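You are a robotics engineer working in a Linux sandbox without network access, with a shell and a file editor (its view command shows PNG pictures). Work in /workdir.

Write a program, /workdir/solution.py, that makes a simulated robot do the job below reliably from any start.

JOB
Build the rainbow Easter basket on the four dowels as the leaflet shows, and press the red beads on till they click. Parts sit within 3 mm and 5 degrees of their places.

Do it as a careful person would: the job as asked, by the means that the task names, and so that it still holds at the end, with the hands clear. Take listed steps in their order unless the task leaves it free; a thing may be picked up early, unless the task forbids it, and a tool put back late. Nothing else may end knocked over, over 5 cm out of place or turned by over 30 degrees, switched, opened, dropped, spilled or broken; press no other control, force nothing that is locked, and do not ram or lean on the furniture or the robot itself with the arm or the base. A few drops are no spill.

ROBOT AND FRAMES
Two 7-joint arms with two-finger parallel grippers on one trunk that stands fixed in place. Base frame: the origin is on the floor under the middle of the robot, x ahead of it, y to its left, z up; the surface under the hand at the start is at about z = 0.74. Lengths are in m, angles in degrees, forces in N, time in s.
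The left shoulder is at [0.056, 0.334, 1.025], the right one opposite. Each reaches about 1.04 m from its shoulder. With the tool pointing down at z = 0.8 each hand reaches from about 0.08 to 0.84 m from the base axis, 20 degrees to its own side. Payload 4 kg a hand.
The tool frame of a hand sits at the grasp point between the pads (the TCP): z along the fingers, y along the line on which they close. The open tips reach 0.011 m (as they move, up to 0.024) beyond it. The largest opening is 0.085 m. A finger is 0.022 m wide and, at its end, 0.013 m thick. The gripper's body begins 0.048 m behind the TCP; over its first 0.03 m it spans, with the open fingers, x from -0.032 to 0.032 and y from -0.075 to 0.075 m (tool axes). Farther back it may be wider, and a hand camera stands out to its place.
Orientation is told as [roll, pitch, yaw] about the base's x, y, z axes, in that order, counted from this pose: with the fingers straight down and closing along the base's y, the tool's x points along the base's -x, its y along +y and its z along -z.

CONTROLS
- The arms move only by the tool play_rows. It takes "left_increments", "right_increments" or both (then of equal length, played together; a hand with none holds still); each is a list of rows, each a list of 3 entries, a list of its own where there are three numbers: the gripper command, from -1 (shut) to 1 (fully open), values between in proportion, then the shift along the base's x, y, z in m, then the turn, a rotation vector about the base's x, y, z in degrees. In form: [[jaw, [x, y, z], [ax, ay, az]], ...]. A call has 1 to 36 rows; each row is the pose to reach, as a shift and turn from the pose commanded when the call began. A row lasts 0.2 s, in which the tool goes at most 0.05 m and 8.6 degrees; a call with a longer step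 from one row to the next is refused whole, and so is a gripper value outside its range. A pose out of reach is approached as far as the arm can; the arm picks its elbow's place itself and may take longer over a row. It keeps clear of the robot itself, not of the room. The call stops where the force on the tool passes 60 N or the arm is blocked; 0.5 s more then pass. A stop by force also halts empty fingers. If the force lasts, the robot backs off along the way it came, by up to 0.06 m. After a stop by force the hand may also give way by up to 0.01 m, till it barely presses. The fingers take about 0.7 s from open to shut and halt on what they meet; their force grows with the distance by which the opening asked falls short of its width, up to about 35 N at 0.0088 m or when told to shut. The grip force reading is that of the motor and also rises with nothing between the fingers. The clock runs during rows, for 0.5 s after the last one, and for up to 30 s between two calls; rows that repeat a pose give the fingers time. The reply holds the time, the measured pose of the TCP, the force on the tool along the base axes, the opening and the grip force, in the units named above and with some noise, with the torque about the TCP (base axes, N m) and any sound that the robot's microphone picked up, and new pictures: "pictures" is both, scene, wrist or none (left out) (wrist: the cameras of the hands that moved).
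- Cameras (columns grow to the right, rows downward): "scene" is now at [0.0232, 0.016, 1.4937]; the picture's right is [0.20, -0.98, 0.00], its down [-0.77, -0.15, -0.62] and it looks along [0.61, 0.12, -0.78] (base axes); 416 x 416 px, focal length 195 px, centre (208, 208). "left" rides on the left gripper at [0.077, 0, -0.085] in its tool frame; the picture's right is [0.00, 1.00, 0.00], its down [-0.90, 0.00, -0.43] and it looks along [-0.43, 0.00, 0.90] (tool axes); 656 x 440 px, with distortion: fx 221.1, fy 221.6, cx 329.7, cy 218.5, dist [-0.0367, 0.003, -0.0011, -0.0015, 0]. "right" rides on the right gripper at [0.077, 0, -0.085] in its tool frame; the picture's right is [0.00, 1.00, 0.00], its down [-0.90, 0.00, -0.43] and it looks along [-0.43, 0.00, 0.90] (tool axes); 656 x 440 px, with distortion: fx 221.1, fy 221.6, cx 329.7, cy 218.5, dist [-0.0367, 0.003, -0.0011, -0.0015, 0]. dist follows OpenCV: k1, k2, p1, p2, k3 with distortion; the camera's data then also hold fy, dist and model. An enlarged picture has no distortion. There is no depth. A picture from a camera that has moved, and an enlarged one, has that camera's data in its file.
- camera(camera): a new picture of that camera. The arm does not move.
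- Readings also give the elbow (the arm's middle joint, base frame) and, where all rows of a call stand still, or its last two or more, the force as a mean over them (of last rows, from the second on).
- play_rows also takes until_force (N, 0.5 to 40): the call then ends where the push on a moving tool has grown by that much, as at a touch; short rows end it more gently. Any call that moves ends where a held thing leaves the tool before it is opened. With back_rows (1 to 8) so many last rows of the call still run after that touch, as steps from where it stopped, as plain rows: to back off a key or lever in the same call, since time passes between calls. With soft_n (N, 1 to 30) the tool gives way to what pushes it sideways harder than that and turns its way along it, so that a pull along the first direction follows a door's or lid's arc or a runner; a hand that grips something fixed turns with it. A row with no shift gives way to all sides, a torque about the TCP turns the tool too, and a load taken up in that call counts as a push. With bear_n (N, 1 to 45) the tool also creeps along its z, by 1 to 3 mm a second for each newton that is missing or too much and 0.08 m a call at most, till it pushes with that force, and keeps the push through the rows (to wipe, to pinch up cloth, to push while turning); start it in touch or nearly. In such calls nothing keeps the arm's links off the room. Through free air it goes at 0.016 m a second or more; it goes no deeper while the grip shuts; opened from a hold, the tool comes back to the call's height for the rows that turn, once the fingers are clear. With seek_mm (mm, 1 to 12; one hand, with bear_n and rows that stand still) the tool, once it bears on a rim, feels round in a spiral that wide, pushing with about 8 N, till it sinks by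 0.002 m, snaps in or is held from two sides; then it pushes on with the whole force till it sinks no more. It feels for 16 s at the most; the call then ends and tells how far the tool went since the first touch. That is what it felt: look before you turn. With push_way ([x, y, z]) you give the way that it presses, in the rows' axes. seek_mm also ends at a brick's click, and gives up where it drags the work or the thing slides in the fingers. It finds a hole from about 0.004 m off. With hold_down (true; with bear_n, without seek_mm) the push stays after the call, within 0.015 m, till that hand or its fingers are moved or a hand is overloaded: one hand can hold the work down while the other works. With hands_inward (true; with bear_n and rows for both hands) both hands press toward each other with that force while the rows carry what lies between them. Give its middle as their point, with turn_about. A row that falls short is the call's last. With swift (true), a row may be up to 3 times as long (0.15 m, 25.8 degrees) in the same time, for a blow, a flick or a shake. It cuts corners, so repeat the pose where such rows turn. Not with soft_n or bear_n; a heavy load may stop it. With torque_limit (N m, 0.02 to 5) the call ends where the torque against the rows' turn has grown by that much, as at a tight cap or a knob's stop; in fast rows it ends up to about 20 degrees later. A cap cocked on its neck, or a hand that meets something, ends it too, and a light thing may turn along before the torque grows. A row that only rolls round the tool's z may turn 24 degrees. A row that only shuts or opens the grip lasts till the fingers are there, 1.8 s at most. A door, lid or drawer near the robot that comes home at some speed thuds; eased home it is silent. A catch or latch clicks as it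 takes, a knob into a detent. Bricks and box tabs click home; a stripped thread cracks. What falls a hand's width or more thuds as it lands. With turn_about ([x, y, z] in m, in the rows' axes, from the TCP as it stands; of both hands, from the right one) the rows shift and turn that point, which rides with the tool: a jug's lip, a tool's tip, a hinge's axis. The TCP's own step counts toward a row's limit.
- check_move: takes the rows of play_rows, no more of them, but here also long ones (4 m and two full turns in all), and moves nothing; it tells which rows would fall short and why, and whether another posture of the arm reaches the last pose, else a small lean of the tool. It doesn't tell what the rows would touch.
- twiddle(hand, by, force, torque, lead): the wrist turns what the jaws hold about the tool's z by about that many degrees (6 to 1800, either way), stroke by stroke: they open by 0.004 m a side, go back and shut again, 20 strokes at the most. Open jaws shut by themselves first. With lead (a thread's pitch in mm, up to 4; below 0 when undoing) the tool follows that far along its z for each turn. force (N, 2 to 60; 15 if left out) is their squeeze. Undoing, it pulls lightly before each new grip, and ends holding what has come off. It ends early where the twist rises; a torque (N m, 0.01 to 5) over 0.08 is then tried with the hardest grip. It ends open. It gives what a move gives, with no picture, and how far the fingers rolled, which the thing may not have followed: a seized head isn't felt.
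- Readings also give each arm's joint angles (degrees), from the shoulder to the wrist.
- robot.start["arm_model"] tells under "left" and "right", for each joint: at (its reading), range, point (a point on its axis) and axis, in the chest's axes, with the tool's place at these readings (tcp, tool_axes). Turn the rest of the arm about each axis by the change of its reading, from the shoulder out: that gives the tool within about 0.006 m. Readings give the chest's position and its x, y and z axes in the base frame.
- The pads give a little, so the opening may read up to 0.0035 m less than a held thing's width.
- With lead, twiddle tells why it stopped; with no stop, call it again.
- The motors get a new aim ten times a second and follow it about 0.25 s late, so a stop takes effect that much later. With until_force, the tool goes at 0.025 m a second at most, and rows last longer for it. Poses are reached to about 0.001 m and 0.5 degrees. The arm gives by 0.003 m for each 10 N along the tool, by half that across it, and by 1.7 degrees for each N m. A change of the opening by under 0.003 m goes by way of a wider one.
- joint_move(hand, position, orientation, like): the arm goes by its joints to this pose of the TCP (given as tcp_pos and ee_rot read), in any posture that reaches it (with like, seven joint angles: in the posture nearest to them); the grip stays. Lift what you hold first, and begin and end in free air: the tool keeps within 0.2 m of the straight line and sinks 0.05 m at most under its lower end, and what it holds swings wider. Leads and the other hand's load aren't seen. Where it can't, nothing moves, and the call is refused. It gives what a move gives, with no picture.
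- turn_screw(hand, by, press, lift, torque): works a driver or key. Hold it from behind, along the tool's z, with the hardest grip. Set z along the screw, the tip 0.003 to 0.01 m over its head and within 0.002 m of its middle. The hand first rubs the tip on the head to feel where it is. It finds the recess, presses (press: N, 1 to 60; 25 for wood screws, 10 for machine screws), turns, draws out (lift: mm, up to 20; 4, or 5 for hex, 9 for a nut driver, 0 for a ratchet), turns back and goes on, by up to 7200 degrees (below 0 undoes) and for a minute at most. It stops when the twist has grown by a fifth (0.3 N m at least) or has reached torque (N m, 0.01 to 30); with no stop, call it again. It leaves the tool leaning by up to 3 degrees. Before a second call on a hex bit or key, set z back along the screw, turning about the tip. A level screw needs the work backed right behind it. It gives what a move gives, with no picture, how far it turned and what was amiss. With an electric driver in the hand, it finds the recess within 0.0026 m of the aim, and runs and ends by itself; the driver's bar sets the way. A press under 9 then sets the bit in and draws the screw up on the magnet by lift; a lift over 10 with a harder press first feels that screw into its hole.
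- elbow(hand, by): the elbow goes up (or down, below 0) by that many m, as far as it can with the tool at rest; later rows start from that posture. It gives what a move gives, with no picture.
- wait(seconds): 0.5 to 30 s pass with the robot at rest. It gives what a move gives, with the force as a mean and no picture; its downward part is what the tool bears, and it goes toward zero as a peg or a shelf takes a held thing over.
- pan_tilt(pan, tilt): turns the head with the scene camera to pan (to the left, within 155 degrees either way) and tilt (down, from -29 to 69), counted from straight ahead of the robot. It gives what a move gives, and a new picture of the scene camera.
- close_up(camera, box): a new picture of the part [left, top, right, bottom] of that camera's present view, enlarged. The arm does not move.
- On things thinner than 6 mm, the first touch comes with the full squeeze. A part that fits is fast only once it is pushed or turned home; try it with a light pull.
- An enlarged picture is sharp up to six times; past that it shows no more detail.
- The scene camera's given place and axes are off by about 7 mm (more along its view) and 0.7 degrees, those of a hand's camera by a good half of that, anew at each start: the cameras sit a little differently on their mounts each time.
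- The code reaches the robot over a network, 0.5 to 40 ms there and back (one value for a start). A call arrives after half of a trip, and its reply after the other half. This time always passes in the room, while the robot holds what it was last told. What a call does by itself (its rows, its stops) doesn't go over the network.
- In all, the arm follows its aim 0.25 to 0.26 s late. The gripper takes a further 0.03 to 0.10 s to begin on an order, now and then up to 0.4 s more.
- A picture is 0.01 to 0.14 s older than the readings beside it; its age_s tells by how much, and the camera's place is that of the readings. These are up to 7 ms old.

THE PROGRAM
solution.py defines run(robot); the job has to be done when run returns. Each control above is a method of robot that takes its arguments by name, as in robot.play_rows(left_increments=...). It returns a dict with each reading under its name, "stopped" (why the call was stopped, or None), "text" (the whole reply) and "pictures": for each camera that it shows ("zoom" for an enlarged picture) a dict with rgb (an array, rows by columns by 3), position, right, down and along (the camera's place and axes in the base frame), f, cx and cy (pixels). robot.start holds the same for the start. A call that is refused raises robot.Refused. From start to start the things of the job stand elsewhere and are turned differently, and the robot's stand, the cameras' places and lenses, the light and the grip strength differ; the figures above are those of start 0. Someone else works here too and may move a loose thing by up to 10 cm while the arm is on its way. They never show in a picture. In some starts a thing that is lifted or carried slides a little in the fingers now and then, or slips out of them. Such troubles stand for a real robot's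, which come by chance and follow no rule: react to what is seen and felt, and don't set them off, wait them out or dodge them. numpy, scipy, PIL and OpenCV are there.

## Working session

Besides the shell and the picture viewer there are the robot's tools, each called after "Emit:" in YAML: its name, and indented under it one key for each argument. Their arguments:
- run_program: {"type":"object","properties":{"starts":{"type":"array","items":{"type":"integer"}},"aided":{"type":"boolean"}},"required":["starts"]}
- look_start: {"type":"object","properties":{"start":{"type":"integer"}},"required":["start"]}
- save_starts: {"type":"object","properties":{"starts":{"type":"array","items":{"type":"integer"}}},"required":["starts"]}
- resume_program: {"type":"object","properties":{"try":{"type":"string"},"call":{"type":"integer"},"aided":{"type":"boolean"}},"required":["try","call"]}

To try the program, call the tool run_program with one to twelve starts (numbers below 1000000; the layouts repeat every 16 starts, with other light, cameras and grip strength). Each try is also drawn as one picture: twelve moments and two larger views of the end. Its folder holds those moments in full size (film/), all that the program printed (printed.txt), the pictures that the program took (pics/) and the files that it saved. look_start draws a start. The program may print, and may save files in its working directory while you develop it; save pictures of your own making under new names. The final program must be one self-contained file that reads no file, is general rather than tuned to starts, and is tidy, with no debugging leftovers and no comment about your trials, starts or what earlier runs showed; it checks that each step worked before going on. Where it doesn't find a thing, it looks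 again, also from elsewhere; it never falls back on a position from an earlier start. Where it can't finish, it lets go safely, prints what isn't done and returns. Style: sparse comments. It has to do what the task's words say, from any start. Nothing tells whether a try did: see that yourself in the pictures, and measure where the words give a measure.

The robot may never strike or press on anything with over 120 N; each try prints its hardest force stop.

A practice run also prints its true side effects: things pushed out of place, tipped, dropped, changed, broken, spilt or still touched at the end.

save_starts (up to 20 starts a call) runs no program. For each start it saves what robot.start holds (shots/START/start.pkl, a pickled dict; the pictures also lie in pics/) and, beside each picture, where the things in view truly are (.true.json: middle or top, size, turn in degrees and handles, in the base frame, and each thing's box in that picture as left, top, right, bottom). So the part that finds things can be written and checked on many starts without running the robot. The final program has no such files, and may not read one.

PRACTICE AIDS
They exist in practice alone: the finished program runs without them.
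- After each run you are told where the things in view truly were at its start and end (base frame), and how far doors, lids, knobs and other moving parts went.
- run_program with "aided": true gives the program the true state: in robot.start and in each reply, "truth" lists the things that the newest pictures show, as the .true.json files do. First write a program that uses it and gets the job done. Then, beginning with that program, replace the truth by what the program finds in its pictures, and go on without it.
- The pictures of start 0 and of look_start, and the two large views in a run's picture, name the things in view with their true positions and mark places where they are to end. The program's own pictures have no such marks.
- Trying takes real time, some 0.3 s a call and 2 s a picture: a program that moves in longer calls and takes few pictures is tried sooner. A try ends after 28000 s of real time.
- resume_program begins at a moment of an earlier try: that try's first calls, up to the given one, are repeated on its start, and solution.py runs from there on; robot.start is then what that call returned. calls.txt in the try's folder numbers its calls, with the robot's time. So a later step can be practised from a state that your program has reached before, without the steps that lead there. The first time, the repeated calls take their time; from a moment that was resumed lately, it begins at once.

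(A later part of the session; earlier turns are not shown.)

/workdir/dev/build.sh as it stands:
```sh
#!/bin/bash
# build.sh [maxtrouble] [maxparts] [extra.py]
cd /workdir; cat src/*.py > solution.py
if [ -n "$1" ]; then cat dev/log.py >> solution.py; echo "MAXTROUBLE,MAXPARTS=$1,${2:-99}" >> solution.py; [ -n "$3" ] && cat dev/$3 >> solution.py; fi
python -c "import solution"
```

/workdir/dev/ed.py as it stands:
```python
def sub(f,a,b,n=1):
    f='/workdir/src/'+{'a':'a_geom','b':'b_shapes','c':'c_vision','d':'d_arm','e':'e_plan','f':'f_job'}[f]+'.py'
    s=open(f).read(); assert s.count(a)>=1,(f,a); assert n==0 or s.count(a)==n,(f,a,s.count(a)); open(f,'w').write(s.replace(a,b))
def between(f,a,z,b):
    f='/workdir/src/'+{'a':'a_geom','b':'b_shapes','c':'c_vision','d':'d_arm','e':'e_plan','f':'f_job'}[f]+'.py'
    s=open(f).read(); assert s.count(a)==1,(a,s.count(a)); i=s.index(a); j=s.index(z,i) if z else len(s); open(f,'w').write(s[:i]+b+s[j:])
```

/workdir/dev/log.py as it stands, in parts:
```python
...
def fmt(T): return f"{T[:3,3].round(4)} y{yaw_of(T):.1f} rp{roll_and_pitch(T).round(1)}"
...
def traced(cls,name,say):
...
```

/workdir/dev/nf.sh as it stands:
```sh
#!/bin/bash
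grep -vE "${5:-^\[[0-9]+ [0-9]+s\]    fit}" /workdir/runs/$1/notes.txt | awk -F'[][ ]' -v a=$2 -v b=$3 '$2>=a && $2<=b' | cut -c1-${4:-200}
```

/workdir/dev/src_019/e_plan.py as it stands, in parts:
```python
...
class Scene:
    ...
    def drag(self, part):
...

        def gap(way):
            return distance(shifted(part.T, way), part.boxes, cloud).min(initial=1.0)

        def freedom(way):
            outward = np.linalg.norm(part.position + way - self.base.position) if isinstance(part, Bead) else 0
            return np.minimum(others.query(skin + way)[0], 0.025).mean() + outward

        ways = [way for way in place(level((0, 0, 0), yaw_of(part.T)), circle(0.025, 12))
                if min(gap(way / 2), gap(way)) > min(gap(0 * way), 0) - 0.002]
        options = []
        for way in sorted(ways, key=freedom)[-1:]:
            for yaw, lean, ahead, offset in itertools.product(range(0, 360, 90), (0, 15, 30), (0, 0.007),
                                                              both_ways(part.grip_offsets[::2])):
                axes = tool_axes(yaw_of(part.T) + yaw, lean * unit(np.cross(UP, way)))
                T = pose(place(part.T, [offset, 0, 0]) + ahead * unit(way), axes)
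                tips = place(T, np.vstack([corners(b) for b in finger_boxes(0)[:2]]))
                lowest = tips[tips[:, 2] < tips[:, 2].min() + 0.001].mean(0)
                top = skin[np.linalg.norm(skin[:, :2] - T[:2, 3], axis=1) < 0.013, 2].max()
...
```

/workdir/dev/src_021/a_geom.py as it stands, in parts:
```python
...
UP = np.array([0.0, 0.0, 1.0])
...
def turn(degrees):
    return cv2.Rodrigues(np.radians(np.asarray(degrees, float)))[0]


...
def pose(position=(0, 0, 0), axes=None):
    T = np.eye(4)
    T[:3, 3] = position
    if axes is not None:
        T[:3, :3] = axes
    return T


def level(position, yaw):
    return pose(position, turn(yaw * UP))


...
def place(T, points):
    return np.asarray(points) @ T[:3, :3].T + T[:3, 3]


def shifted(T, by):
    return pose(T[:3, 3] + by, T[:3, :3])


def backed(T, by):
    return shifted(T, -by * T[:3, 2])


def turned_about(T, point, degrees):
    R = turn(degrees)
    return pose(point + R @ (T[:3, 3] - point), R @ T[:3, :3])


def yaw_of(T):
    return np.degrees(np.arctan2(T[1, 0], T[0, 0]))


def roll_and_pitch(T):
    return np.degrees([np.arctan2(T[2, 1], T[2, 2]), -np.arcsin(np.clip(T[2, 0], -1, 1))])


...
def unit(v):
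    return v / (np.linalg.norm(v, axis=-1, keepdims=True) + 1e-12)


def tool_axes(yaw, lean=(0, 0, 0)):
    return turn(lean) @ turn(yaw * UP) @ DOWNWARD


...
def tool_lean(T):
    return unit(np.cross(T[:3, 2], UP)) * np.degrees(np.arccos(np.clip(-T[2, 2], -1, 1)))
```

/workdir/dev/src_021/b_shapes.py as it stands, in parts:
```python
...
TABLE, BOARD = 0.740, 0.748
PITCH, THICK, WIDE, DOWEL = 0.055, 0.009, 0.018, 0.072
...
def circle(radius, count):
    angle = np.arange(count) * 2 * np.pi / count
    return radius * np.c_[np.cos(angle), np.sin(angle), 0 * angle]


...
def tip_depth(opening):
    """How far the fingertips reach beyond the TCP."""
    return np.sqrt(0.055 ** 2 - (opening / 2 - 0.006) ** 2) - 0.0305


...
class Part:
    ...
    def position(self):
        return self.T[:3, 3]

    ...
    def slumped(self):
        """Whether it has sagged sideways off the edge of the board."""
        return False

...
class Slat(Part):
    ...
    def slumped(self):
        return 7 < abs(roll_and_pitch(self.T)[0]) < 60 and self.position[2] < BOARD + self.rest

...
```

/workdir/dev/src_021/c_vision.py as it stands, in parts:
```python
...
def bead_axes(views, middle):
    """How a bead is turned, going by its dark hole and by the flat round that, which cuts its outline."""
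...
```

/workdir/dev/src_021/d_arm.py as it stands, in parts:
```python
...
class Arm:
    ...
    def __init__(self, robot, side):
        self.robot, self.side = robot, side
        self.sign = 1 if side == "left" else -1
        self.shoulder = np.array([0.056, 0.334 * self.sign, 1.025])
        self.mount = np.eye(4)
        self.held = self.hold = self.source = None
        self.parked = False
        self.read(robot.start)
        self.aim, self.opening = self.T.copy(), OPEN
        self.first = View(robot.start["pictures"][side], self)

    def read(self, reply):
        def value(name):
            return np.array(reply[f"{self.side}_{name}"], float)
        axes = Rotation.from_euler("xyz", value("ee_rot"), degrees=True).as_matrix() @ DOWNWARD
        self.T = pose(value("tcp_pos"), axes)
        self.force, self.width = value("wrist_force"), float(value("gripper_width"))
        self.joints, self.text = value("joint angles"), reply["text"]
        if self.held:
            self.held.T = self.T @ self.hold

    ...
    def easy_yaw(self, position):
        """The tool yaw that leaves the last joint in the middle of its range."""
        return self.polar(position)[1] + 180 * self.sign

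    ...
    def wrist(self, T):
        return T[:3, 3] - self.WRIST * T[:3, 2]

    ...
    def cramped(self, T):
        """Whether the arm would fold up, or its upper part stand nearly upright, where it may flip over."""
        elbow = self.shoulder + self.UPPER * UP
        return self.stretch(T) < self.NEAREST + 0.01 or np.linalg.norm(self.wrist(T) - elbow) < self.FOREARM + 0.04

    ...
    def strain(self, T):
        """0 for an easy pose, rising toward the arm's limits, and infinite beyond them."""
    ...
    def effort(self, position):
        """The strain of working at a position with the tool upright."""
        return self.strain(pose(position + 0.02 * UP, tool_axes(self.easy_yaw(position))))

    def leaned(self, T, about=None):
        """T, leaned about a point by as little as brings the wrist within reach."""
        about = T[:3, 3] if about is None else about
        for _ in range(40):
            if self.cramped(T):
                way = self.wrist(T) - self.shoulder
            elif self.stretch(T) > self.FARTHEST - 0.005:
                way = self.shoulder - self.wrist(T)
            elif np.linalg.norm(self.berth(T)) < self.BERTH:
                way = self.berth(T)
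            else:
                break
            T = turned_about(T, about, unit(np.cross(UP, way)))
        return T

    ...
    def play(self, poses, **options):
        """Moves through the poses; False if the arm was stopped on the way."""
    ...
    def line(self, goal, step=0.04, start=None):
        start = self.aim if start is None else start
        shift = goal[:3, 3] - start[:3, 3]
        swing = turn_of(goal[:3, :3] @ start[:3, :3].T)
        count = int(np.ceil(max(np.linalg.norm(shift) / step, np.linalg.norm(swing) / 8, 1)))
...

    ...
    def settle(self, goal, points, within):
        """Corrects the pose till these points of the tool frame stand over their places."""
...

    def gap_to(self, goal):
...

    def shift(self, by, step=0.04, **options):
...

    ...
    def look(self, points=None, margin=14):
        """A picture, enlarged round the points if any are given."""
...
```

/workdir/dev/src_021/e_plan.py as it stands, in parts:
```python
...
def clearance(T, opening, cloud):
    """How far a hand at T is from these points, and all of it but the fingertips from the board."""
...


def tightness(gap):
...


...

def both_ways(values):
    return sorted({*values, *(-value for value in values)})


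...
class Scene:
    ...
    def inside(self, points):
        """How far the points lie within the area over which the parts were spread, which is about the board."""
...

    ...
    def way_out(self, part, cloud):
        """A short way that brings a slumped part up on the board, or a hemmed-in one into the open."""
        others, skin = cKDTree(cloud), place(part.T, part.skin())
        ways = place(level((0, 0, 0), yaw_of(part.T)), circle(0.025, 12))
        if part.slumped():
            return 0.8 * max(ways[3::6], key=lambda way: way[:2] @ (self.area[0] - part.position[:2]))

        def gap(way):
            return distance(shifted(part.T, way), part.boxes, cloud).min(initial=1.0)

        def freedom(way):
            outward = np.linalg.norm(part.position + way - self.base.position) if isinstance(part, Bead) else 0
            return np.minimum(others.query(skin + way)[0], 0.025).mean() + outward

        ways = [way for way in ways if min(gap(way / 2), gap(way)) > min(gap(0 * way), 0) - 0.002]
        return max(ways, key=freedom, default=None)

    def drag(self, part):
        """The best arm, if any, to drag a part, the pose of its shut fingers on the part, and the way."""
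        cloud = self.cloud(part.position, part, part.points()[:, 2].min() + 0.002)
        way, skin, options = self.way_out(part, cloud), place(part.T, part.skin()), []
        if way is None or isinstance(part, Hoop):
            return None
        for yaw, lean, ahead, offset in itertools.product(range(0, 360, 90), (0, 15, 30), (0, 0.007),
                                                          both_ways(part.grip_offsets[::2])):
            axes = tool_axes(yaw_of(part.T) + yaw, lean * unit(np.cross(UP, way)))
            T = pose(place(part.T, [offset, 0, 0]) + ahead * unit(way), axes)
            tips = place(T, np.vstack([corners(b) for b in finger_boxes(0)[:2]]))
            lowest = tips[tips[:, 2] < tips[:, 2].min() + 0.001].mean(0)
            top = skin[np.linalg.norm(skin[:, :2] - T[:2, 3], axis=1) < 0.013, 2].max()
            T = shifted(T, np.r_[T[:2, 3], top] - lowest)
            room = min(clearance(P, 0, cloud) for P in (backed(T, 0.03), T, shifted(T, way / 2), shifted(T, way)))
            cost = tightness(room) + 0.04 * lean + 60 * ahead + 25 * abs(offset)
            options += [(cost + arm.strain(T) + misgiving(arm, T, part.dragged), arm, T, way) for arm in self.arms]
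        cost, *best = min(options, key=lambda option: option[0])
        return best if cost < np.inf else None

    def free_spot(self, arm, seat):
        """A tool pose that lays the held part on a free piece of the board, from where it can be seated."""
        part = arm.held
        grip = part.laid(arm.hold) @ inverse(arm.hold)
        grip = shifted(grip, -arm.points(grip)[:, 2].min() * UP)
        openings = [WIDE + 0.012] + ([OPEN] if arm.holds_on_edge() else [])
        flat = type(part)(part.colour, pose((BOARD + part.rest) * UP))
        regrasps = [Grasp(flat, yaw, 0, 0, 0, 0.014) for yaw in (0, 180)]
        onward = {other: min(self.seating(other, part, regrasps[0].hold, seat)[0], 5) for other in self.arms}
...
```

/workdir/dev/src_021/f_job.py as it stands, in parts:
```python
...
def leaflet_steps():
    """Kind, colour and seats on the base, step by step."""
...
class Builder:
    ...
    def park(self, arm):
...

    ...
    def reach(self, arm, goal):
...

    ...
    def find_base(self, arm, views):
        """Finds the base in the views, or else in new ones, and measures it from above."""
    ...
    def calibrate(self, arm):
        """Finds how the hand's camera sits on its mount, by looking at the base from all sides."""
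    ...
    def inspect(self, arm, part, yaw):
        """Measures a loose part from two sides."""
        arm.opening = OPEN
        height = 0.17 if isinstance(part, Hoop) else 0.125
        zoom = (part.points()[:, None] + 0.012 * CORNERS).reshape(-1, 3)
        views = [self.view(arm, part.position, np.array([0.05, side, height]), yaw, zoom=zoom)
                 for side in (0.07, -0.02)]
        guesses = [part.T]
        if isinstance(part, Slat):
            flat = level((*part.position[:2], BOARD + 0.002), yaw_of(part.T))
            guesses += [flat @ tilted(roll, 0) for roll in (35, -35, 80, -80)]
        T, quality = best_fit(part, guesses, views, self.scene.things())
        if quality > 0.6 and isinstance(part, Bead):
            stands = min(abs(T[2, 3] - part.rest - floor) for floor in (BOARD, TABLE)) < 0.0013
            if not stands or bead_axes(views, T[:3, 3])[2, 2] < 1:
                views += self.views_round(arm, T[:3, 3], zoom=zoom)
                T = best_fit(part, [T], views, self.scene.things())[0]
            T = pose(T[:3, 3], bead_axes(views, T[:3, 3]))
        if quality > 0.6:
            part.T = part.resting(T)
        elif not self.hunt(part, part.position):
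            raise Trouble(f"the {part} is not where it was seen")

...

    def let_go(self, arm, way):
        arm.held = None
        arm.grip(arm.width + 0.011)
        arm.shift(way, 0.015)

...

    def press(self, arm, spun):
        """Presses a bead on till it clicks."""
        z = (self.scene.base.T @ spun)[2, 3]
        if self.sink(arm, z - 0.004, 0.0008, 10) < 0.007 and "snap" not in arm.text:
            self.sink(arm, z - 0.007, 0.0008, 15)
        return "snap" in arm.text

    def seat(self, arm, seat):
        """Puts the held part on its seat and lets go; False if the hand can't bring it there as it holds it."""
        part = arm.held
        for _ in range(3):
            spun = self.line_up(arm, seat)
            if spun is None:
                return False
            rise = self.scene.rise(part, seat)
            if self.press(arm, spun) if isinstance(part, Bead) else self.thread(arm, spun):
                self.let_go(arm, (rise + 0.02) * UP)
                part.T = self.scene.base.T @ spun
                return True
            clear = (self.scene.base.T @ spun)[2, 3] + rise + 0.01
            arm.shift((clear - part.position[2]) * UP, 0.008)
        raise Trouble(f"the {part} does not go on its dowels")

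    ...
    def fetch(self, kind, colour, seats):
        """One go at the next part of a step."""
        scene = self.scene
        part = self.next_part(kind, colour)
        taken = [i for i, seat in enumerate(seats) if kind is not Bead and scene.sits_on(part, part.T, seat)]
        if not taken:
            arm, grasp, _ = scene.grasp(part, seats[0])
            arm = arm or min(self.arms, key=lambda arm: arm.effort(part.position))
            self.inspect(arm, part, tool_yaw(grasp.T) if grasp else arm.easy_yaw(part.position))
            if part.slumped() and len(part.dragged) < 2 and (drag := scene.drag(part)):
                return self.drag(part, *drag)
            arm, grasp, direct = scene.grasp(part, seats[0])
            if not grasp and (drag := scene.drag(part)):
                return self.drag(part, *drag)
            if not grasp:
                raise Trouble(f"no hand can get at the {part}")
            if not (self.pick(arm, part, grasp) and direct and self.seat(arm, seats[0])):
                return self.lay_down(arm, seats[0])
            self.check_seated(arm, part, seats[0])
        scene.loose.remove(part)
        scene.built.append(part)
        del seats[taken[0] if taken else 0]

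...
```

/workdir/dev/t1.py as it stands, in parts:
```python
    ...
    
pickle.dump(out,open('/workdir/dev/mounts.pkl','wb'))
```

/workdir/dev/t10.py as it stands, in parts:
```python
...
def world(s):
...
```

```bash
cd /workdir; grep -E "snap|SHORT|joint_move|TROUBLE" runs/022_start2/notes.txt | cut -c1-250; for r in 134 138 140; do echo "## $r"; n=$(grep "TROUBLE" runs/021_start$r/notes.txt | head -1 | sed 's/^\[\([0-9]*\) .*/\1/'); dev/nf.sh 021_start$r $((n-40)) $((n+(r==138?135:45))) 185 'survey|fit green base|q=0.[0-5]|sink|line_up|seat True|free_spot' | awk '/=====/{c++} c>0' | grep -vE "fit [a-z]+ slat pics\[[0-9]+\] q=(0.[89]|1)" | head -36; done
```

```text
[127 162s]    reply: heard: snap
[159 206s] travel SHORT goal [ 0.0928 -0.3212  0.7996] lean[ 20. -59.] tw-180 str0.248 right at [ 0.1119 -0.4179  0.8858] F[ 0.   0.1 -0.4] w0.0851 j[-88.5  72.7  77.8 139.7 -30.5  98.1 -43.9]
[160 207s] travel SHORT goal [ 0.353 -0.631  1.025] lean[ 0. -0.] tw90 str0.522 right at [ 0.1124 -0.4179  0.8871] F[-0.1 -0.2 -0.1] w0.0851 j[-88.4  72.5  77.9 139.7 -30.3  98.2 -44. ]
[161 207s] travel SHORT goal [ 0.0928 -0.3212  0.7996] lean[ 20. -59.] tw-180 str0.248 right at [ 0.1123 -0.4179  0.887 ] F[-0.1  0.2  0.5] w0.0851 j[-88.4  72.5  77.9 139.7 -30.3  98.2 -44. ]
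[164 209s] travel SHORT goal [ 0.2137 -0.1376  0.8849] lean[-21.  -7.] tw-100 str0.360 right at [ 0.1123 -0.4179  0.887 ] F[ 0.7  0.8 -0.3] w0.0851 j[-88.4  72.5  77.9 139.7 -30.3  98.2 -44. ]
[165 210s] travel SHORT goal [ 0.353 -0.631  1.025] lean[ 0. -0.] tw90 str0.522 right at [ 0.1123 -0.4179  0.887 ] F[ 0.1  0.3 -0.3] w0.0851 j[-88.4  72.5  77.9 139.7 -30.3  98.2 -44. ]
[166 211s] travel SHORT goal [ 0.2137 -0.1376  0.8849] lean[-21.  -7.] tw-100 str0.360 right at [ 0.1123 -0.4179  0.887 ] F[ 0.8  0.2 -0.8] w0.0851 j[-88.4  72.5  77.9 139.7 -30.3  98.2 -44. ]
[169 213s] travel SHORT goal [ 0.2019 -0.2279  0.9109] lean[-9. 13.] tw-117 str0.323 right at [ 0.1123 -0.4179  0.887 ] F[-0.9  0.4  0.5] w0.0851 j[-88.4  72.5  77.9 139.7 -30.3  98.2 -44. ]
[170 214s] travel SHORT goal [ 0.353 -0.631  1.025] lean[ 0. -0.] tw90 str0.522 right at [ 0.1123 -0.4179  0.887 ] F[ 0.2  0.1 -0.5] w0.0851 j[-88.4  72.5  77.9 139.7 -30.3  98.2 -44. ]
[171 215s] travel SHORT goal [ 0.2019 -0.2279  0.9109] lean[-9. 13.] tw-117 str0.323 right at [ 0.1123 -0.4179  0.887 ] F[-0.3 -0.6  0.1] w0.0851 j[-88.4  72.5  77.9 139.7 -30.3  98.2 -44. ]
[174 221s] travel SHORT goal [ 0.259  -0.2571  0.8121] lean[-17.  30.] tw5 str0.396 right at [ 0.1119 -0.4182  0.905 ] F[-1.  -0.9  0. ] w0.0347 j[-91.5  58.8  68.8 139.5 -28.6  91.7 -58.5]
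[174 221s] TROUBLE in reach the right hand could not get to [ 0.26 -0.26  0.81]
[205 280s] travel SHORT goal [ 0.1228 -0.1862  0.8839] lean[ -6. -26.] tw-23 str0.511 left at [ 0.2281 -0.3119  0.9062] F[ 0.  -0.8 -0.4] w0.0854 j[ 66.3  56.9 -32.9  47.2  32.6  79.4  73.1]
[249 337s]    reply: heard: snap
[325 422s]    reply: heard: snap
## 134
[406 580s] ====== orange 9
[406 580s] grasp orange slat [0.4486 0.3736 0.752 ] y92.0 rp[ 0. -0.] left direct=True lean[ 0. -0.] off0.000 bite3.0 room14 span0.0180 tw86 0.4s
[413 590s]    fit orange slat pics[411, 414] q=0.84 d=[ 1.1 -0.4  0.4] r=[-5.5  0.4 -1.8]
[413 590s] grasp orange slat [0.449  0.3747 0.7525] y90.2 rp[ 0. -0.] left direct=True lean[ 0. -0.] off0.000 bite3.5 room14 span0.0180 tw84 0.2s
[418 597s] shift left at [0.449  0.3745 0.7735] F[0.4 0.2 0.1] w0.0323 by [-0.     -0.     -0.0127]
[419 598s] TROUBLE in pick the fingers missed the orange slat
[438 624s] ====== orange 9
[438 624s] grasp orange slat [0.5289 0.4101 0.752 ] y96.0 rp[ 0. -0.] left direct=True lean[ 0. -0.] off0.012 bite3.0 room14 span0.0180 tw88 0.7s
[445 643s]    fit orange slat pics[443, 446] q=0.94 d=[-0.5 -2.2  0.1] r=[-1.9  0.4 -1.9]
[445 643s] grasp orange slat [0.5312 0.4098 0.7525] y94.1 rp[ 0. -0.] left direct=True lean[ 0. -0.] off0.012 bite3.5 room14 span0.0180 tw86 0.6s
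[452 652s] shift left at [0.5317 0.3975 0.7735] F[ 1.  -0.3 -0.1] w0.0316 by [ 0.     -0.     -0.0133]
[455 655s] pick True left at [0.531  0.3969 0.8162] F[ 0.2  0.3 -0.1] w0.018 hold z 0.0210 planned 0.0209
## 138
[219 306s] ====== yellow 6
[219 306s] grasp yellow slat [0.6628 0.3273 0.752 ] y96.0 rp[ 0. -0.] left direct=True lean[ 0. -0.] off0.000 bite3.0 room14 span0.0180 tw-83 0.1s
[225 313s]    fit yellow slat pics[223, 226] q=0.92 d=[-0.   0.3 -1.5] r=[12.1 -3.1  1.8]
[225 313s] drag yellow slat left at [0.6625 0.3272 0.7814] lean[ 0. -0.] way [-0.0198 -0.0026  0.    ] 0.5s
[228 322s] shift left at [0.6623 0.3273 0.777 ] F[ 0.  -0.1 -0.3] w0.0 by [ 0.     0.    -0.014]
[229 324s] shift left at [0.6431 0.3249 0.7719] F[0.4 0.4 1.2] w0.0 by [-0.0198 -0.0026  0.    ]
[230 325s] ====== yellow 6
[230 325s] grasp yellow slat [0.6427 0.3247 0.7505] y97.4 rp[12.1 -3.2] left direct=False lean[ 2. 10.] off-0.025 bite1.9 room14 span0.0183 tw-78 4.9s
[252 355s] hunt False yellow slat [0.6427 0.3247 0.7505] y97.4 rp[12.1 -3.2] 3.5s
[252 355s] TROUBLE in inspect the yellow slat is not where it was seen
[269 384s] ====== yellow 6
[269 384s] grasp yellow slat [ 0.6542 -0.1569  0.752 ] y88.0 rp[ 0. -0.] right direct=True lean[ 0. -0.] off0.000 bite3.0 room14 span0.0180 tw72 0.8s
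[275 398s]    fit yellow slat pics[273, 276] q=0.96 d=[-0.7 -0.5 -2.6] r=[36.5  0.1  1.1]
[275 398s] drag yellow slat right at [ 0.6547 -0.1576  0.7825] lean[ 0. -0.] way [-0.02    0.0003  0.    ] 0.3s
[278 406s] shift right at [ 0.6541 -0.1573  0.7816] F[0.  0.1 0.8] w0.0 by [ 0.     0.    -0.014]
[279 408s] shift right at [ 0.6343 -0.1572  0.781 ] F[-0.2 -0.1  1.6] w0.0 by [-0.02    0.0003  0.    ]
[280 409s] ====== yellow 6
[280 409s] grasp yellow slat [ 0.6347 -0.1573  0.7494] y89.1 rp[36.5 -0.2] right direct=False lean[ 0. 10.] off-0.006 bite3.1 room14 span0.0201 tw73 3.8s
[286 420s]    fit yellow slat pics[284, 287] q=0.64 d=[  1.7 -10.5  16.6] r=[-15.1  -0.1  -0.1]
[286 420s] grasp NONE yellow slat [ 0.6528 -0.1559  0.7425] y88.9 rp[64.9  0.1] 1.6s
[286 420s] drag yellow slat right at [ 0.6528 -0.1559  0.7768] lean[ 0. -0.] way [0.0005 0.025  0.    ] 0.3s
[289 428s] shift right at [ 0.654  -0.1568  0.7807] F[ 0.2 -1.  -0.6] w0.0 by [ 0.     0.    -0.014]
[290 430s] shift right at [ 0.6541 -0.1317  0.7799] F[ 1.6 -1.2  3.2] w0.0 by [0.0005 0.025  0.    ]
[291 431s] ====== yellow 6
[291 431s] grasp NONE yellow slat [ 0.6533 -0.1309  0.7425] y88.9 rp[64.9  0.1] 2.5s
[312 461s]    fit yellow slat pics[301, 304, 307, 310, 313] q=0.67 d=[ -0.5 -10.1   1.9] r=[79.2 -0.9 -0.6]
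[312 461s]    fit yellow slat pics[301, 304, 307, 310, 313] q=0.68 d=[  1.6 -10.1   1.9] r=[79.1 -1.  -0.7]
[312 461s]    fit yellow slat pics[301, 304, 307, 310, 313] q=0.95 d=[ 1.8 -7.8 -6.7] r=[-2.1  0.7 -1. ]
[312 461s] hunt True yellow slat [ 0.6561 -0.1562  0.7487] y89.1 rp[32.9 -0.1] 3.1s
[312 461s] grasp yellow slat [ 0.6561 -0.1562  0.7487] y89.1 rp[32.9 -0.1] right direct=False lean[0. 5.] off0.000 bite1.0 room14 span0.0201 tw73 3.5s
[318 478s] shift right at [ 0.6571 -0.1562  0.7717] F[-0.4 -0.6  0.1] w0.0338 by [-0.001   0.0001 -0.0112]
[319 479s] TROUBLE in pick the fingers missed the yellow slat
[357 534s] ====== yellow 6
[357 534s] grasp yellow slat [ 0.6695 -0.1564  0.752 ] y88.0 rp[ 0. -0.] right direct=True lean[ 0. -0.] off0.000 bite3.0 room14 span0.0180 tw-108 1.0s
[363 548s]    fit yellow slat pics[361, 364] q=0.87 d=[ 1.2 -1.8 -7.5] r=[-1.3 -0.   0.5]
[363 548s] grasp yellow slat [ 0.6714 -0.1553  0.7445] y88.5 rp[ 0. -0.] right direct=False lean[12. -0.] off-0.051 bite1.2 room9 span0.0180 tw74 3.1s
## 140
[78 127s] ====== purple 1
[78 127s] grasp purple slat [0.4039 0.0446 0.752 ] y88.0 rp[ 0. -0.] left direct=True lean[ 0. -0.] off0.012 bite3.0 room14 span0.0180 tw-53 3.9s
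[84 136s]    fit purple slat pics[82, 85] q=0.95 d=[ 0.4  0.7 -3.3] r=[-34.9  -0.7   1.8]
[84 136s] drag purple slat right at [0.4033 0.057  0.7818] lean[ 0. -0.] way [ 0.02 -0.    0.  ] 0.6s
[88 150s] shift right at [0.4021 0.0562 0.7813] F[-0.5 -0.7  0.4] w0.0001 by [ 0.     0.    -0.014]
[89 152s] shift right at [0.422  0.0564 0.7792] F[ 0.  -0.4  0.8] w0.0001 by [ 0.02 -0.    0.  ]
[90 153s] ====== purple 1
[90 153s] grasp purple slat [0.4233 0.045  0.7487] y89.9 rp[-34.9  -0.1] left direct=False lean[  0. -10.] off0.025 bite1.7 room5 span0.0201 tw-50 6.2s
[113 191s] hunt False purple slat [0.4233 0.045  0.7487] y89.9 rp[-34.9  -0.1] 7.7s
[113 191s] TROUBLE in inspect the purple slat is not where it was seen
[133 225s] ====== purple 1
[133 225s] grasp purple slat [0.3949 0.0445 0.752 ] y88.0 rp[ 0. -0.] left direct=True lean[ 0. -0.] off0.012 bite3.0 room14 span0.0180 tw-53 4.1s
[141 251s]    fit purple slat pics[139, 142] q=0.88 d=[-2.1  4.  -7.9] r=[-0.3 -0.2  1.9]
[141 251s] grasp purple slat [0.3908 0.0426 0.7445] y89.9 rp[ 0. -0.] right direct=False lean[12. -0.] off-0.051 bite1.2 room9 span0.0180 tw43 4.0s
[149 269s] shift right at [0.3899 0.0887 0.7735] F[0.1 0.1 0.6] w0.0273 by [ 0.      0.0024 -0.0114]
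[153 273s] shift right at [0.3796 0.0882 0.7678] F[0.5 0.7 0.6] w0.0273 by [-0.     -0.     -0.0004]
[156 277s] pick True right at [0.3798 0.0885 0.8106] F[ 0.1 -0.5 -0.6] w0.018 hold z 0.0130 planned 0.0124
[158 287s] shift right at [0.4845 0.2991 0.7757] F[ 0.1 -0.1 -0.5] w0.018 by [-0.     -0.     -0.0269]
```

```bash
cd /workdir; cat > /tmp/e4.py <<'E'
import sys; sys.path.insert(0,'/workdir/dev')
from ed import *
sub('d',"""            if self.cramped(T):
                way = self.wrist(T) - self.shoulder
""","""            if self.cramped(T):
                way = about - self.shoulder
""")
E
python /tmp/e4.py; cat > dev/t30.py <<'E'
from t10 import *
import collections
sc=world(2); arm=sc.arms[1]
for name,back in(('round',0),('hunt',.06)):
  print(name)
  for x in (.17,.2,.25,.3,.35,.45):
    row=''
    for y in (-.42,-.34,-.26,-.15,-.05,.05):
        spot=np.array([x,y,.757]); easy=arm.easy_yaw(spot); L=[];W=[];bad=0
        for twist,offset,lean in Builder.ROUND_VIEWS:
            axes=tool_axes(easy+arm.sign*twist,turn((easy-180)*UP)@[*lean,0])
            T=arm.leaned(pose(spot-axes@(offset+back*UP),axes),spot)
            L.append(np.linalg.norm(tool_lean(T))); W.append(abs(arm.twist(T))); bad+=arm.cramped(T)
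        row+=f"  l{max(L):2.0f} t{max(W):3.0f} c{bad}"
    print(x,row)
E
cd dev; python t30.py
```

```text
round
0.17   l22 t109 c1  l25 t110 c1  l22 t109 c1  l22 t108 c0  l22 t108 c0  l22 t107 c0
0.2   l22 t109 c0  l22 t109 c1  l22 t108 c0  l22 t108 c0  l22 t108 c0  l22 t106 c0
0.25   l22 t108 c0  l22 t108 c0  l22 t108 c0  l22 t108 c0  l22 t108 c0  l22 t106 c0
0.3   l22 t108 c0  l22 t108 c0  l22 t108 c0  l22 t108 c0  l22 t107 c0  l22 t106 c0
0.35   l22 t108 c0  l22 t108 c0  l22 t108 c0  l22 t108 c0  l22 t106 c0  l22 t105 c0
0.45   l22 t107 c0  l22 t107 c0  l22 t107 c0  l22 t106 c0  l22 t105 c0  l22 t105 c0
hunt
0.17   l24 t108 c1  l26 t112 c1  l24 t109 c1  l22 t107 c0  l22 t107 c0  l22 t107 c0
0.2   l22 t107 c1  l24 t108 c1  l22 t107 c1  l22 t107 c0  l22 t107 c0  l22 t106 c0
0.25   l22 t107 c0  l22 t107 c0  l22 t107 c0  l22 t107 c0  l22 t107 c0  l22 t106 c0
0.3   l22 t107 c0  l22 t107 c0  l22 t107 c0  l22 t107 c0  l22 t107 c0  l22 t106 c0
0.35   l22 t107 c0  l22 t107 c0  l22 t107 c0  l22 t107 c0  l22 t106 c0  l22 t105 c0
0.45   l22 t107 c0  l22 t107 c0  l22 t107 c0  l22 t106 c0  l22 t105 c0  l22 t105 c0
```

```bash
cd /workdir; cat > /tmp/e5.py <<'E'
import sys; sys.path.insert(0,'/workdir/dev')
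from ed import *
sub('d',"        for _ in range(40):\n            if self.cramped","        for _ in range(70):\n            if self.cramped")
sub('d',"        self.parked = False\n","        self.parked = self.clicked = False\n")
sub('d','''        self.joints, self.text = value("joint angles"), reply["text"]
''','''        self.joints = value("joint angles")
        self.clicked |= "snap" in reply["text"]
''')
between('f',"    def press(self, arm, spun):","    def seat(",'''    def press(self, arm, spun):
        """Presses a bead on till it clicks, rocking it if it sits cocked on its dowel."""
        part, z = arm.held, (self.scene.base.T @ spun)[2, 3]
        arm.clicked = False
        on_dowel = self.sink(arm, z - 0.004, 0.0008, 10) < 0.007
        start, middle = shifted(arm.T, 0.002 * UP), part.position + 0.002 * UP
        cloud = self.scene.cloud(middle, part, z, 0.08)
        for lean in circle(7, 5)[[0, 2, 4, 1, 3]]:
            T = turned_about(start, middle, lean)
            if on_dowel and not arm.clicked and clearance(T, WIDE + 0.012, cloud) > 0.003 and arm.strain(T) < np.inf:
                arm.play([shifted(arm.aim, 0.002 * UP)] + arm.line(T))
                self.sink(arm, z - 0.005, 0.0008, 10)
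        return arm.clicked

''')
sub('f',"            if not stands or bead_axes(views, T[:3, 3])[2, 2] < 1:","            if not stands or quality < 0.965 or bead_axes(views, T[:3, 3])[2, 2] < 1:")
# hook
sub('e','''        """A short way that brings a slumped part up on the board, or a hemmed-in one into the open."""
        others, skin = cKDTree(cloud), place(part.T, part.skin())
        ways = place(level((0, 0, 0), yaw_of(part.T)), circle(0.025, 12))
        if part.slumped():
            return 0.8 * max(ways[3::6], key=lambda way: way[:2] @ (self.area[0] - part.position[:2]))
''','''        """A short way that brings a hemmed-in part into the open."""
        others, skin = cKDTree(cloud), place(part.T, part.skin())
''')
sub('e',"        ways = [way for way in ways if min(gap(way / 2), gap(way)) > min(gap(0 * way), 0) - 0.002]\n",
"""        ways = [way for way in place(level((0, 0, 0), yaw_of(part.T)), circle(0.025, 12))
                if min(gap(way / 2), gap(way)) > min(gap(0 * way), 0) - 0.002]
""")
sub('e','    def free_spot(','''    def shove(self, part):
        """The best arm, if any, to push a slumped slat up on the board, the pose of its shut fingers, and the way."""
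        inward = unit(np.cross(UP, part.T[:3, 0]))
        inward *= np.sign(inward[:2] @ (self.area[0] - part.position[:2]))
        section = part.section(None, np.clip(-0.8 * part.T[2, 0], -0.04, 0.04))
        edge = section[np.argmin(section @ inward)]
        spot = np.r_[edge[:2], max(edge[2] - 0.005, TABLE + 0.002)] - 0.014 * inward
        cloud, options = self.cloud(spot, part), []
        for yaw, lean in itertools.product((90, 270), both_ways((0, 10))):
            axes = tool_axes(yaw_of(part.T) + yaw, lean * part.T[:3, 0])
            T = backed(pose(spot, axes), tip_depth(0))
            room = min(clearance(P, 0, cloud) for P in (backed(T, 0.03), T, shifted(T, 0.024 * inward + 0.01 * UP)))
            options += [(tightness(room) + 0.2 * abs(lean) + arm.strain(T), arm, T, inward) for arm in self.arms]
        return cheapest(options)

    def free_spot(''')
sub('e','''        cost, *best = min(options, key=lambda option: option[0])
        return best if cost < np.inf else None
''','''        return cheapest(options)
''')
sub('e','''def both_ways(values):''','''def cheapest(options):
    cost, *best = min(options, key=lambda option: option[0])
    return best if cost < np.inf else None


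def both_ways(values):''')
sub('f','''    def let_go(self''','''    def shove(self, part, arm, T, inward):
        """Pushes a slat by its outer side, upward and then inward, till it lies flat on the board."""
        part.dragged.append((arm, T))
        arm.opening = 0
        self.reach(arm, backed(T, 0.045))
        arm.settle(backed(T, 0.02), [[0, 0, 0.024]], 0.001)
        arm.shift(arm.gap_to(T) * T[:3, 2], 0.002, until_force=2)
        rise = max(BOARD + 0.004 + tip_depth(0) - arm.position[2], 0) * UP
        for way in (0.003 * inward, 0.008 * inward + rise, 0.013 * inward):
            arm.shift(way, 0.002, until_force=6)
        arm.shift(-0.003 * inward + 0.04 * UP)
        part.T = level((*(part.position + 0.02 * inward)[:2], BOARD + part.rest), yaw_of(part.T))

    def let_go(self''')
sub('f',"""len(part.dragged) < 2 and (drag := scene.drag(part)):
                return self.drag(part, *drag)""","""len(part.dragged) < 2 and (shove := scene.shove(part)):
                return self.shove(part, *shove)""")
E
python /tmp/e5.py
cat >> dev/log.py <<'E'
traced(Scene,"shove",lambda s,r,t,p:"None" if not r else f"{p} {fmt(p.T)} {r[0].side} at {r[1][:3,3]} lean{tool_lean(r[1])[:2].round()} way {r[2]} {t:.1f}s")
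E
cat > dev/beadx.py <<'E'
CASES=[[(10,0),(0,10),(-14,0),(0,-14)],[(0,7),(7,0),(0,18),(18,0)],[(0,-10),(-10,0),(10,10),(0,14)]]
_init=Builder.__init__
def init(self,robot):
    _init(self,robot); self.to_do=self.to_do[-1:]; x=robot.start['left_tcp_pos'][0]
    STATE['cases']=list(CASES[int(np.argmin(np.abs(np.array([.4739,.4807,.4531])-x)))])
Builder.__init__=init
_survey=Builder.survey
def survey(self,thorough=False):
    keep=self.to_do; self.to_do=list(leaflet_steps())[:-1]+keep; _survey(self,thorough); self.to_do=keep
Builder.survey=survey
def tl():
    t=STATE['truth']; t=t.get('things',t) if isinstance(t,dict) else t
    return [x['tilt'] for x in (t or []) if 'bead' in x['name'] and x['centre'][2]>.8 and np.linalg.norm(np.array(x['centre'])[:2]-STATE['at'][:2])<.02]
_press,_sink=Builder.press,Builder.sink
def sink(self,arm,*a):
    r=_sink(self,arm,*a); F=arm.force; arm.look(); STATE['out'].append(f"{'SNAP' if arm.clicked else ''} {r*1e3:.1f} F{F} {tl()}"); return r
def press(self,arm,spun):
    part=arm.held; STATE['at']=part.position; STATE['out']=[]
    case=STATE['cases'].pop(0) if STATE['cases'] and len(STATE['cases'])==len(self.to_do[0][2]) else (0,0)
    T=turned_about(arm.T,arm.held.position-.005*UP,case[0]*arm.T[:3,0]+case[1]*arm.T[:3,1])
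    if any(case): arm.play(arm.line(T)); arm.settle(T,[arm.hold[:3,3]],.0003)
    ok=_press(self,arm,spun); print(case,' |'.join(STATE['out'])); return ok
Builder.press,Builder.sink=press,sink
E
cat > dev/dragx.py <<'E'
def build(self):
    for arm in self.arms: self.park(arm)
    self.find_base(self.arms[0], [arm.first for arm in self.arms])
    for arm in self.arms: self.calibrate(arm)
    self.survey()
    sc=self.scene
    for part in sc.loose:
        if isinstance(part,Slat) and sc.inside(part.position)<.012:
            arm=min(self.arms,key=lambda a:a.effort(part.position))
            try:
                self.inspect(arm,part,arm.easy_yaw(part.position))
                for _ in range(2):
                    if part.slumped() or abs(roll_and_pitch(part.T)[0])>60:
                        print(part,fmt(part.T)); plan=sc.shove(part)
                        self.shove(part,*plan); print('   guess',fmt(part.T)); self.inspect(plan[0],part,plan[0].easy_yaw(part.position)); print('   ->',fmt(part.T))
            except Trouble as e: print(e)
Builder.build=build
E
dev/build.sh 4 99 beadx.py
```

```text
(no output)
```

Emit:
run_program:
  starts: [0,1,2]
  aided: true

```text
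start 0: the program ran to its end; ended at 324 s after 252 calls; force stops 0; side effects: none; picture: runs/023_start0/film.png
truly, at the start (base frame, m): dowel base middle [0.505, 0.126, 0.794], turned -90.0 degrees; basket slat middle [0.664, -0.252, 0.752], turned 53.0 degrees; basket slat middle [0.555, 0.326, 0.752], turned -88.0 degrees; basket slat middle [0.665, -0.073, 0.752], turned -90.0 degrees; basket slat middle [0.657, 0.242, 0.752], turned -171.0 degrees; basket slat middle [0.467, 0.527, 0.752], turned -147.0 degrees; basket slat middle [0.611, -0.074, 0.752], turned -92.0 degrees; basket slat middle [0.638, 0.519, 0.752], turned 19.0 degrees; basket slat middle [0.719, -0.073, 0.752], turned -88.0 degrees; basket slat middle [0.509, -0.284, 0.752], turned -3.0 degrees; basket slat middle [0.466, 0.321, 0.752], turned 58.0 degrees; basket slat middle [0.542, -0.034, 0.752], turned -59.0 degrees; basket slat middle [0.65, 0.401, 0.752], turned -97.0 degrees; basket hoop middle [0.712, 0.114, 0.792], turned -69.0 degrees; wooden bead middle [0.605, 0.335, 0.757], turned -150.0 degrees; wooden bead middle [0.692, 0.433, 0.757], turned 69.0 degrees
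truly, at the end (base frame, m): dowel base middle [0.509, 0.122, 0.794], turned -90.0 degrees; basket slat middle [0.664, -0.252, 0.752], turned 53.0 degrees; basket slat middle [0.555, 0.326, 0.752], turned -88.0 degrees; basket slat middle [0.665, -0.073, 0.752], turned -90.0 degrees; basket slat middle [0.657, 0.242, 0.752], turned -171.0 degrees; basket slat middle [0.467, 0.527, 0.752], turned -147.0 degrees; basket slat middle [0.611, -0.074, 0.752], turned -92.0 degrees; basket slat middle [0.638, 0.519, 0.752], turned 19.0 degrees; basket slat middle [0.719, -0.073, 0.752], turned -88.0 degrees; basket slat middle [0.509, -0.284, 0.752], turned -3.0 degrees; basket slat middle [0.466, 0.321, 0.752], turned 58.0 degrees; basket slat middle [0.542, -0.034, 0.752], turned -59.0 degrees; basket slat middle [0.65, 0.401, 0.752], turned -97.0 degrees; basket hoop middle [0.712, 0.114, 0.792], turned -69.0 degrees; wooden bead middle [0.454, 0.177, 0.839], turned -171.0 degrees; wooden bead middle [0.564, 0.178, 0.839], turned 54.0 degrees
(10, 0)  2.1 F[-1.2 -0.3  3.4] [10] | 3.4 F[-2.   1.2  6.8] [16] |SNAP 3.6 F[-0.8  2.2  5. ] [0]
(0, 10)  2.2 F[-1.  -0.8  1.9] [9] | 2.9 F[-1.8 -0.4  7.8] [10] | 2.9 F[-3.8  2.   7.7] [9] | 2.9 F[-1.2  0.3  5.7] [13] |SNAP 3.8 F[-4.3  1.3  6.9] [0]
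(-14, 0)  3.5 F[-2.2 -3.4  7.6] [] | 3.2 F[3.1 0.3 4.5] [] | 4.8 F[-0.3 -2.   6.1] [] | 5.0 F[ 0.3 -1.5  6.4] [] | 3.2 F[ 0.8 -2.7  5.2] [] | 3.9 F[-0.1 -0.4  4. ] []
(0, 0) SNAP 3.4 F[ 0.9 -1.5  3.7] []
(0, -14)  4.2 F[-2.4 -2.9  5.6] [] | 3.4 F[-4.7 -2.1  8.2] [] | 3.9 F[ 1.5 -0.1  3.5] [] |SNAP 4.4 F[ 0.8 -2.2  4.2] []
time 324 calls 252 troubles 0

start 1: the program ran to its end; ended at 318 s after 249 calls; force stops 0; side effects: none; picture: runs/023_start1/film.png
truly, at the start (base frame, m): dowel base middle [0.452, 0.075, 0.794], turned -90.0 degrees; basket slat middle [0.433, -0.195, 0.752], turned 10.0 degrees; basket slat middle [0.488, 0.254, 0.752], turned 89.0 degrees; basket slat middle [0.735, 0.069, 0.744], turned 94.0 degrees; basket slat middle [0.666, 0.299, 0.752], turned -84.0 degrees; basket slat middle [0.404, 0.251, 0.752], turned -81.0 degrees; basket slat middle [0.557, -0.125, 0.752], turned -92.0 degrees; basket slat middle [0.557, 0.275, 0.752], turned -92.0 degrees; basket slat middle [0.542, -0.325, 0.752], turned -6.0 degrees; basket slat middle [0.692, -0.097, 0.752], turned 77.0 degrees; basket slat middle [0.449, 0.275, 0.752], turned -90.0 degrees; basket slat middle [0.348, -0.085, 0.749], turned 88.0 degrees; basket slat middle [0.407, 0.465, 0.752], turned -125.0 degrees; basket hoop middle [0.625, 0.075, 0.792], turned -90.0 degrees; wooden bead middle [0.716, 0.207, 0.749], turned -16.0 degrees; wooden bead middle [0.546, 0.476, 0.757], turned 89.0 degrees
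truly, at the end (base frame, m): dowel base middle [0.452, 0.074, 0.794], turned -88.0 degrees; basket slat middle [0.433, -0.195, 0.752], turned 10.0 degrees; basket slat middle [0.488, 0.254, 0.752], turned 89.0 degrees; basket slat middle [0.735, 0.069, 0.744], turned 94.0 degrees; basket slat middle [0.666, 0.299, 0.752], turned -84.0 degrees; basket slat middle [0.404, 0.251, 0.752], turned -81.0 degrees; basket slat middle [0.557, -0.125, 0.752], turned -92.0 degrees; basket slat middle [0.557, 0.275, 0.752], turned -92.0 degrees; basket slat middle [0.542, -0.325, 0.752], turned -6.0 degrees; basket slat middle [0.692, -0.097, 0.752], turned 77.0 degrees; basket slat middle [0.449, 0.275, 0.752], turned -90.0 degrees; basket slat middle [0.348, -0.085, 0.749], turned 88.0 degrees; basket slat middle [0.407, 0.465, 0.752], turned -125.0 degrees; basket hoop middle [0.625, 0.075, 0.792], turned -90.0 degrees; wooden bead middle [0.396, 0.127, 0.839], turned -51.0 degrees; wooden bead middle [0.506, 0.131, 0.839], turned 42.0 degrees
(0, 7)  1.7 F[-0.6  0.5  3.7] [8] | 2.8 F[-1.   1.4  3. ] [7] | 2.6 F[-0.4  1.1  3.3] [10] | 3.1 F[0.1 2.  3.4] [13] |SNAP 3.6 F[-1.4  1.1  5.4] [1]
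(7, 0)  1.4 F[-0.5  1.9  2.5] [6] | 2.7 F[-2.3 -1.4  5. ] [12] |SNAP 3.7 F[-3.3  1.9  7.1] [0]
(0, 18)  13.2 F[-0.8 -0.3  0.4] []
(0, 0) SNAP 3.6 F[-1.  -1.1  5.6] []
(18, 0)  4.9 F[ 1.2 -1.1  7.9] [] | 6.5 F[-1.7  0.1  0.4] [] | 5.4 F[1.  0.2 1.2] [] | 4.6 F[-2.  -1.5  9.2] [] | 6.0 F[-1.3 -0.2  0.1] [] | 3.7 F[-1.8  0.4  6.1] []
(0, 0) SNAP 3.5 F[-2.8 -2.1  6. ] []
time 318 calls 249 troubles 0

start 2: the program ran to its end; ended at 322 s after 242 calls; force stops 0; side effects: none; picture: runs/023_start2/film.png
truly, at the start (base frame, m): dowel base middle [0.302, 0.075, 0.794], turned -90.0 degrees; basket slat middle [0.299, -0.125, 0.752], turned -90.0 degrees; basket slat middle [0.408, 0.449, 0.752], turned -135.0 degrees; basket slat middle [0.422, -0.263, 0.752], turned -91.0 degrees; basket slat middle [0.498, 0.334, 0.752], turned 84.0 degrees; basket slat middle [0.286, 0.395, 0.752], turned -128.0 degrees; basket slat middle [0.581, -0.005, 0.744], turned -88.0 degrees; basket slat middle [0.407, 0.308, 0.752], turned -78.0 degrees; basket slat middle [0.564, -0.212, 0.751], turned 34.0 degrees; basket slat middle [0.245, -0.125, 0.752], turned -92.0 degrees; basket slat middle [0.195, 0.306, 0.744], turned 92.0 degrees; basket slat middle [0.366, -0.223, 0.752], turned 74.0 degrees; basket slat middle [0.564, 0.298, 0.744], turned -89.0 degrees; basket hoop middle [0.483, 0.038, 0.792], turned -4.0 degrees; wooden bead middle [0.304, 0.297, 0.757], turned -49.0 degrees; wooden bead middle [0.441, 0.17, 0.757], turned 171.0 degrees
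truly, at the end (base frame, m): dowel base middle [0.299, 0.079, 0.794], turned -90.0 degrees; basket slat middle [0.299, -0.125, 0.752], turned -90.0 degrees; basket slat middle [0.408, 0.449, 0.752], turned -135.0 degrees; basket slat middle [0.422, -0.263, 0.752], turned -91.0 degrees; basket slat middle [0.498, 0.334, 0.752], turned 84.0 degrees; basket slat middle [0.286, 0.395, 0.752], turned -128.0 degrees; basket slat middle [0.581, -0.005, 0.744], turned -88.0 degrees; basket slat middle [0.407, 0.308, 0.752], turned -78.0 degrees; basket slat middle [0.565, -0.212, 0.751], turned 34.0 degrees; basket slat middle [0.245, -0.125, 0.752], turned -92.0 degrees; basket slat middle [0.195, 0.306, 0.744], turned 92.0 degrees; basket slat middle [0.366, -0.223, 0.752], turned 74.0 degrees; basket slat middle [0.564, 0.298, 0.744], turned -89.0 degrees; basket hoop middle [0.483, 0.038, 0.792], turned -4.0 degrees; wooden bead middle [0.354, 0.134, 0.839], turned -60.0 degrees; wooden bead middle [0.244, 0.134, 0.839], turned 145.0 degrees
(0, -10)  2.6 F[-0.9  1.9  8.1] [10] | 3.6 F[-1.5  1.2  8.7] [13] | 3.5 F[-2.   1.2  7.4] [11] |SNAP 4.3 F[-0.2  0.6  1. ] [3]
(-10, 0)  2.8 F[-0.2  0.   1.3] [11] | 3.9 F[-0.2 -0.6  1.2] [8] | 5.2 F[-0.4  0.4  0.8] [17] | 3.8 F[-0.3  0.8  1.4] [6] | 3.5 F[ 0.3 -0.5  1.6] [12] | 3.4 F[-0.2 -0.3  0.3] [12]
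(0, 0) SNAP 3.5 F[0.9 0.5 0.4] [1]
(10, 10)  2.7 F[ 1.5 -1.7  6.5] [] | 3.8 F[-2.  -1.7  6.8] [] | 3.3 F[ 0.8 -0.3  6.2] [] | 3.2 F[-1.4 -2.4  4.5] [] | 3.9 F[-0.1 -2.1  4.3] [] |SNAP 4.4 F[-0.7 -1.4  6.4] []
(0, 14)  2.4 F[-2.4 -1.1  6.9] [] | 3.5 F[-0.7 -1.6  6.2] [] | 3.3 F[-0.9 -2.5  6.9] [] | 3.0 F[-1.1 -2.5  7.3] [] |SNAP 4.2 F[-3.8 -1.6  5.9] []
time 322 calls 242 troubles 0
```

```bash
cd /workdir; python - <<'E'
import sys; sys.path.insert(0,'/workdir/dev')
from ed import *
sub('f',"circle(7, 5)[[0, 2, 4, 1, 3]]","circle(8, 8)")
E
dev/build.sh 9 99 dragx.py
```

```text
(no output)
```

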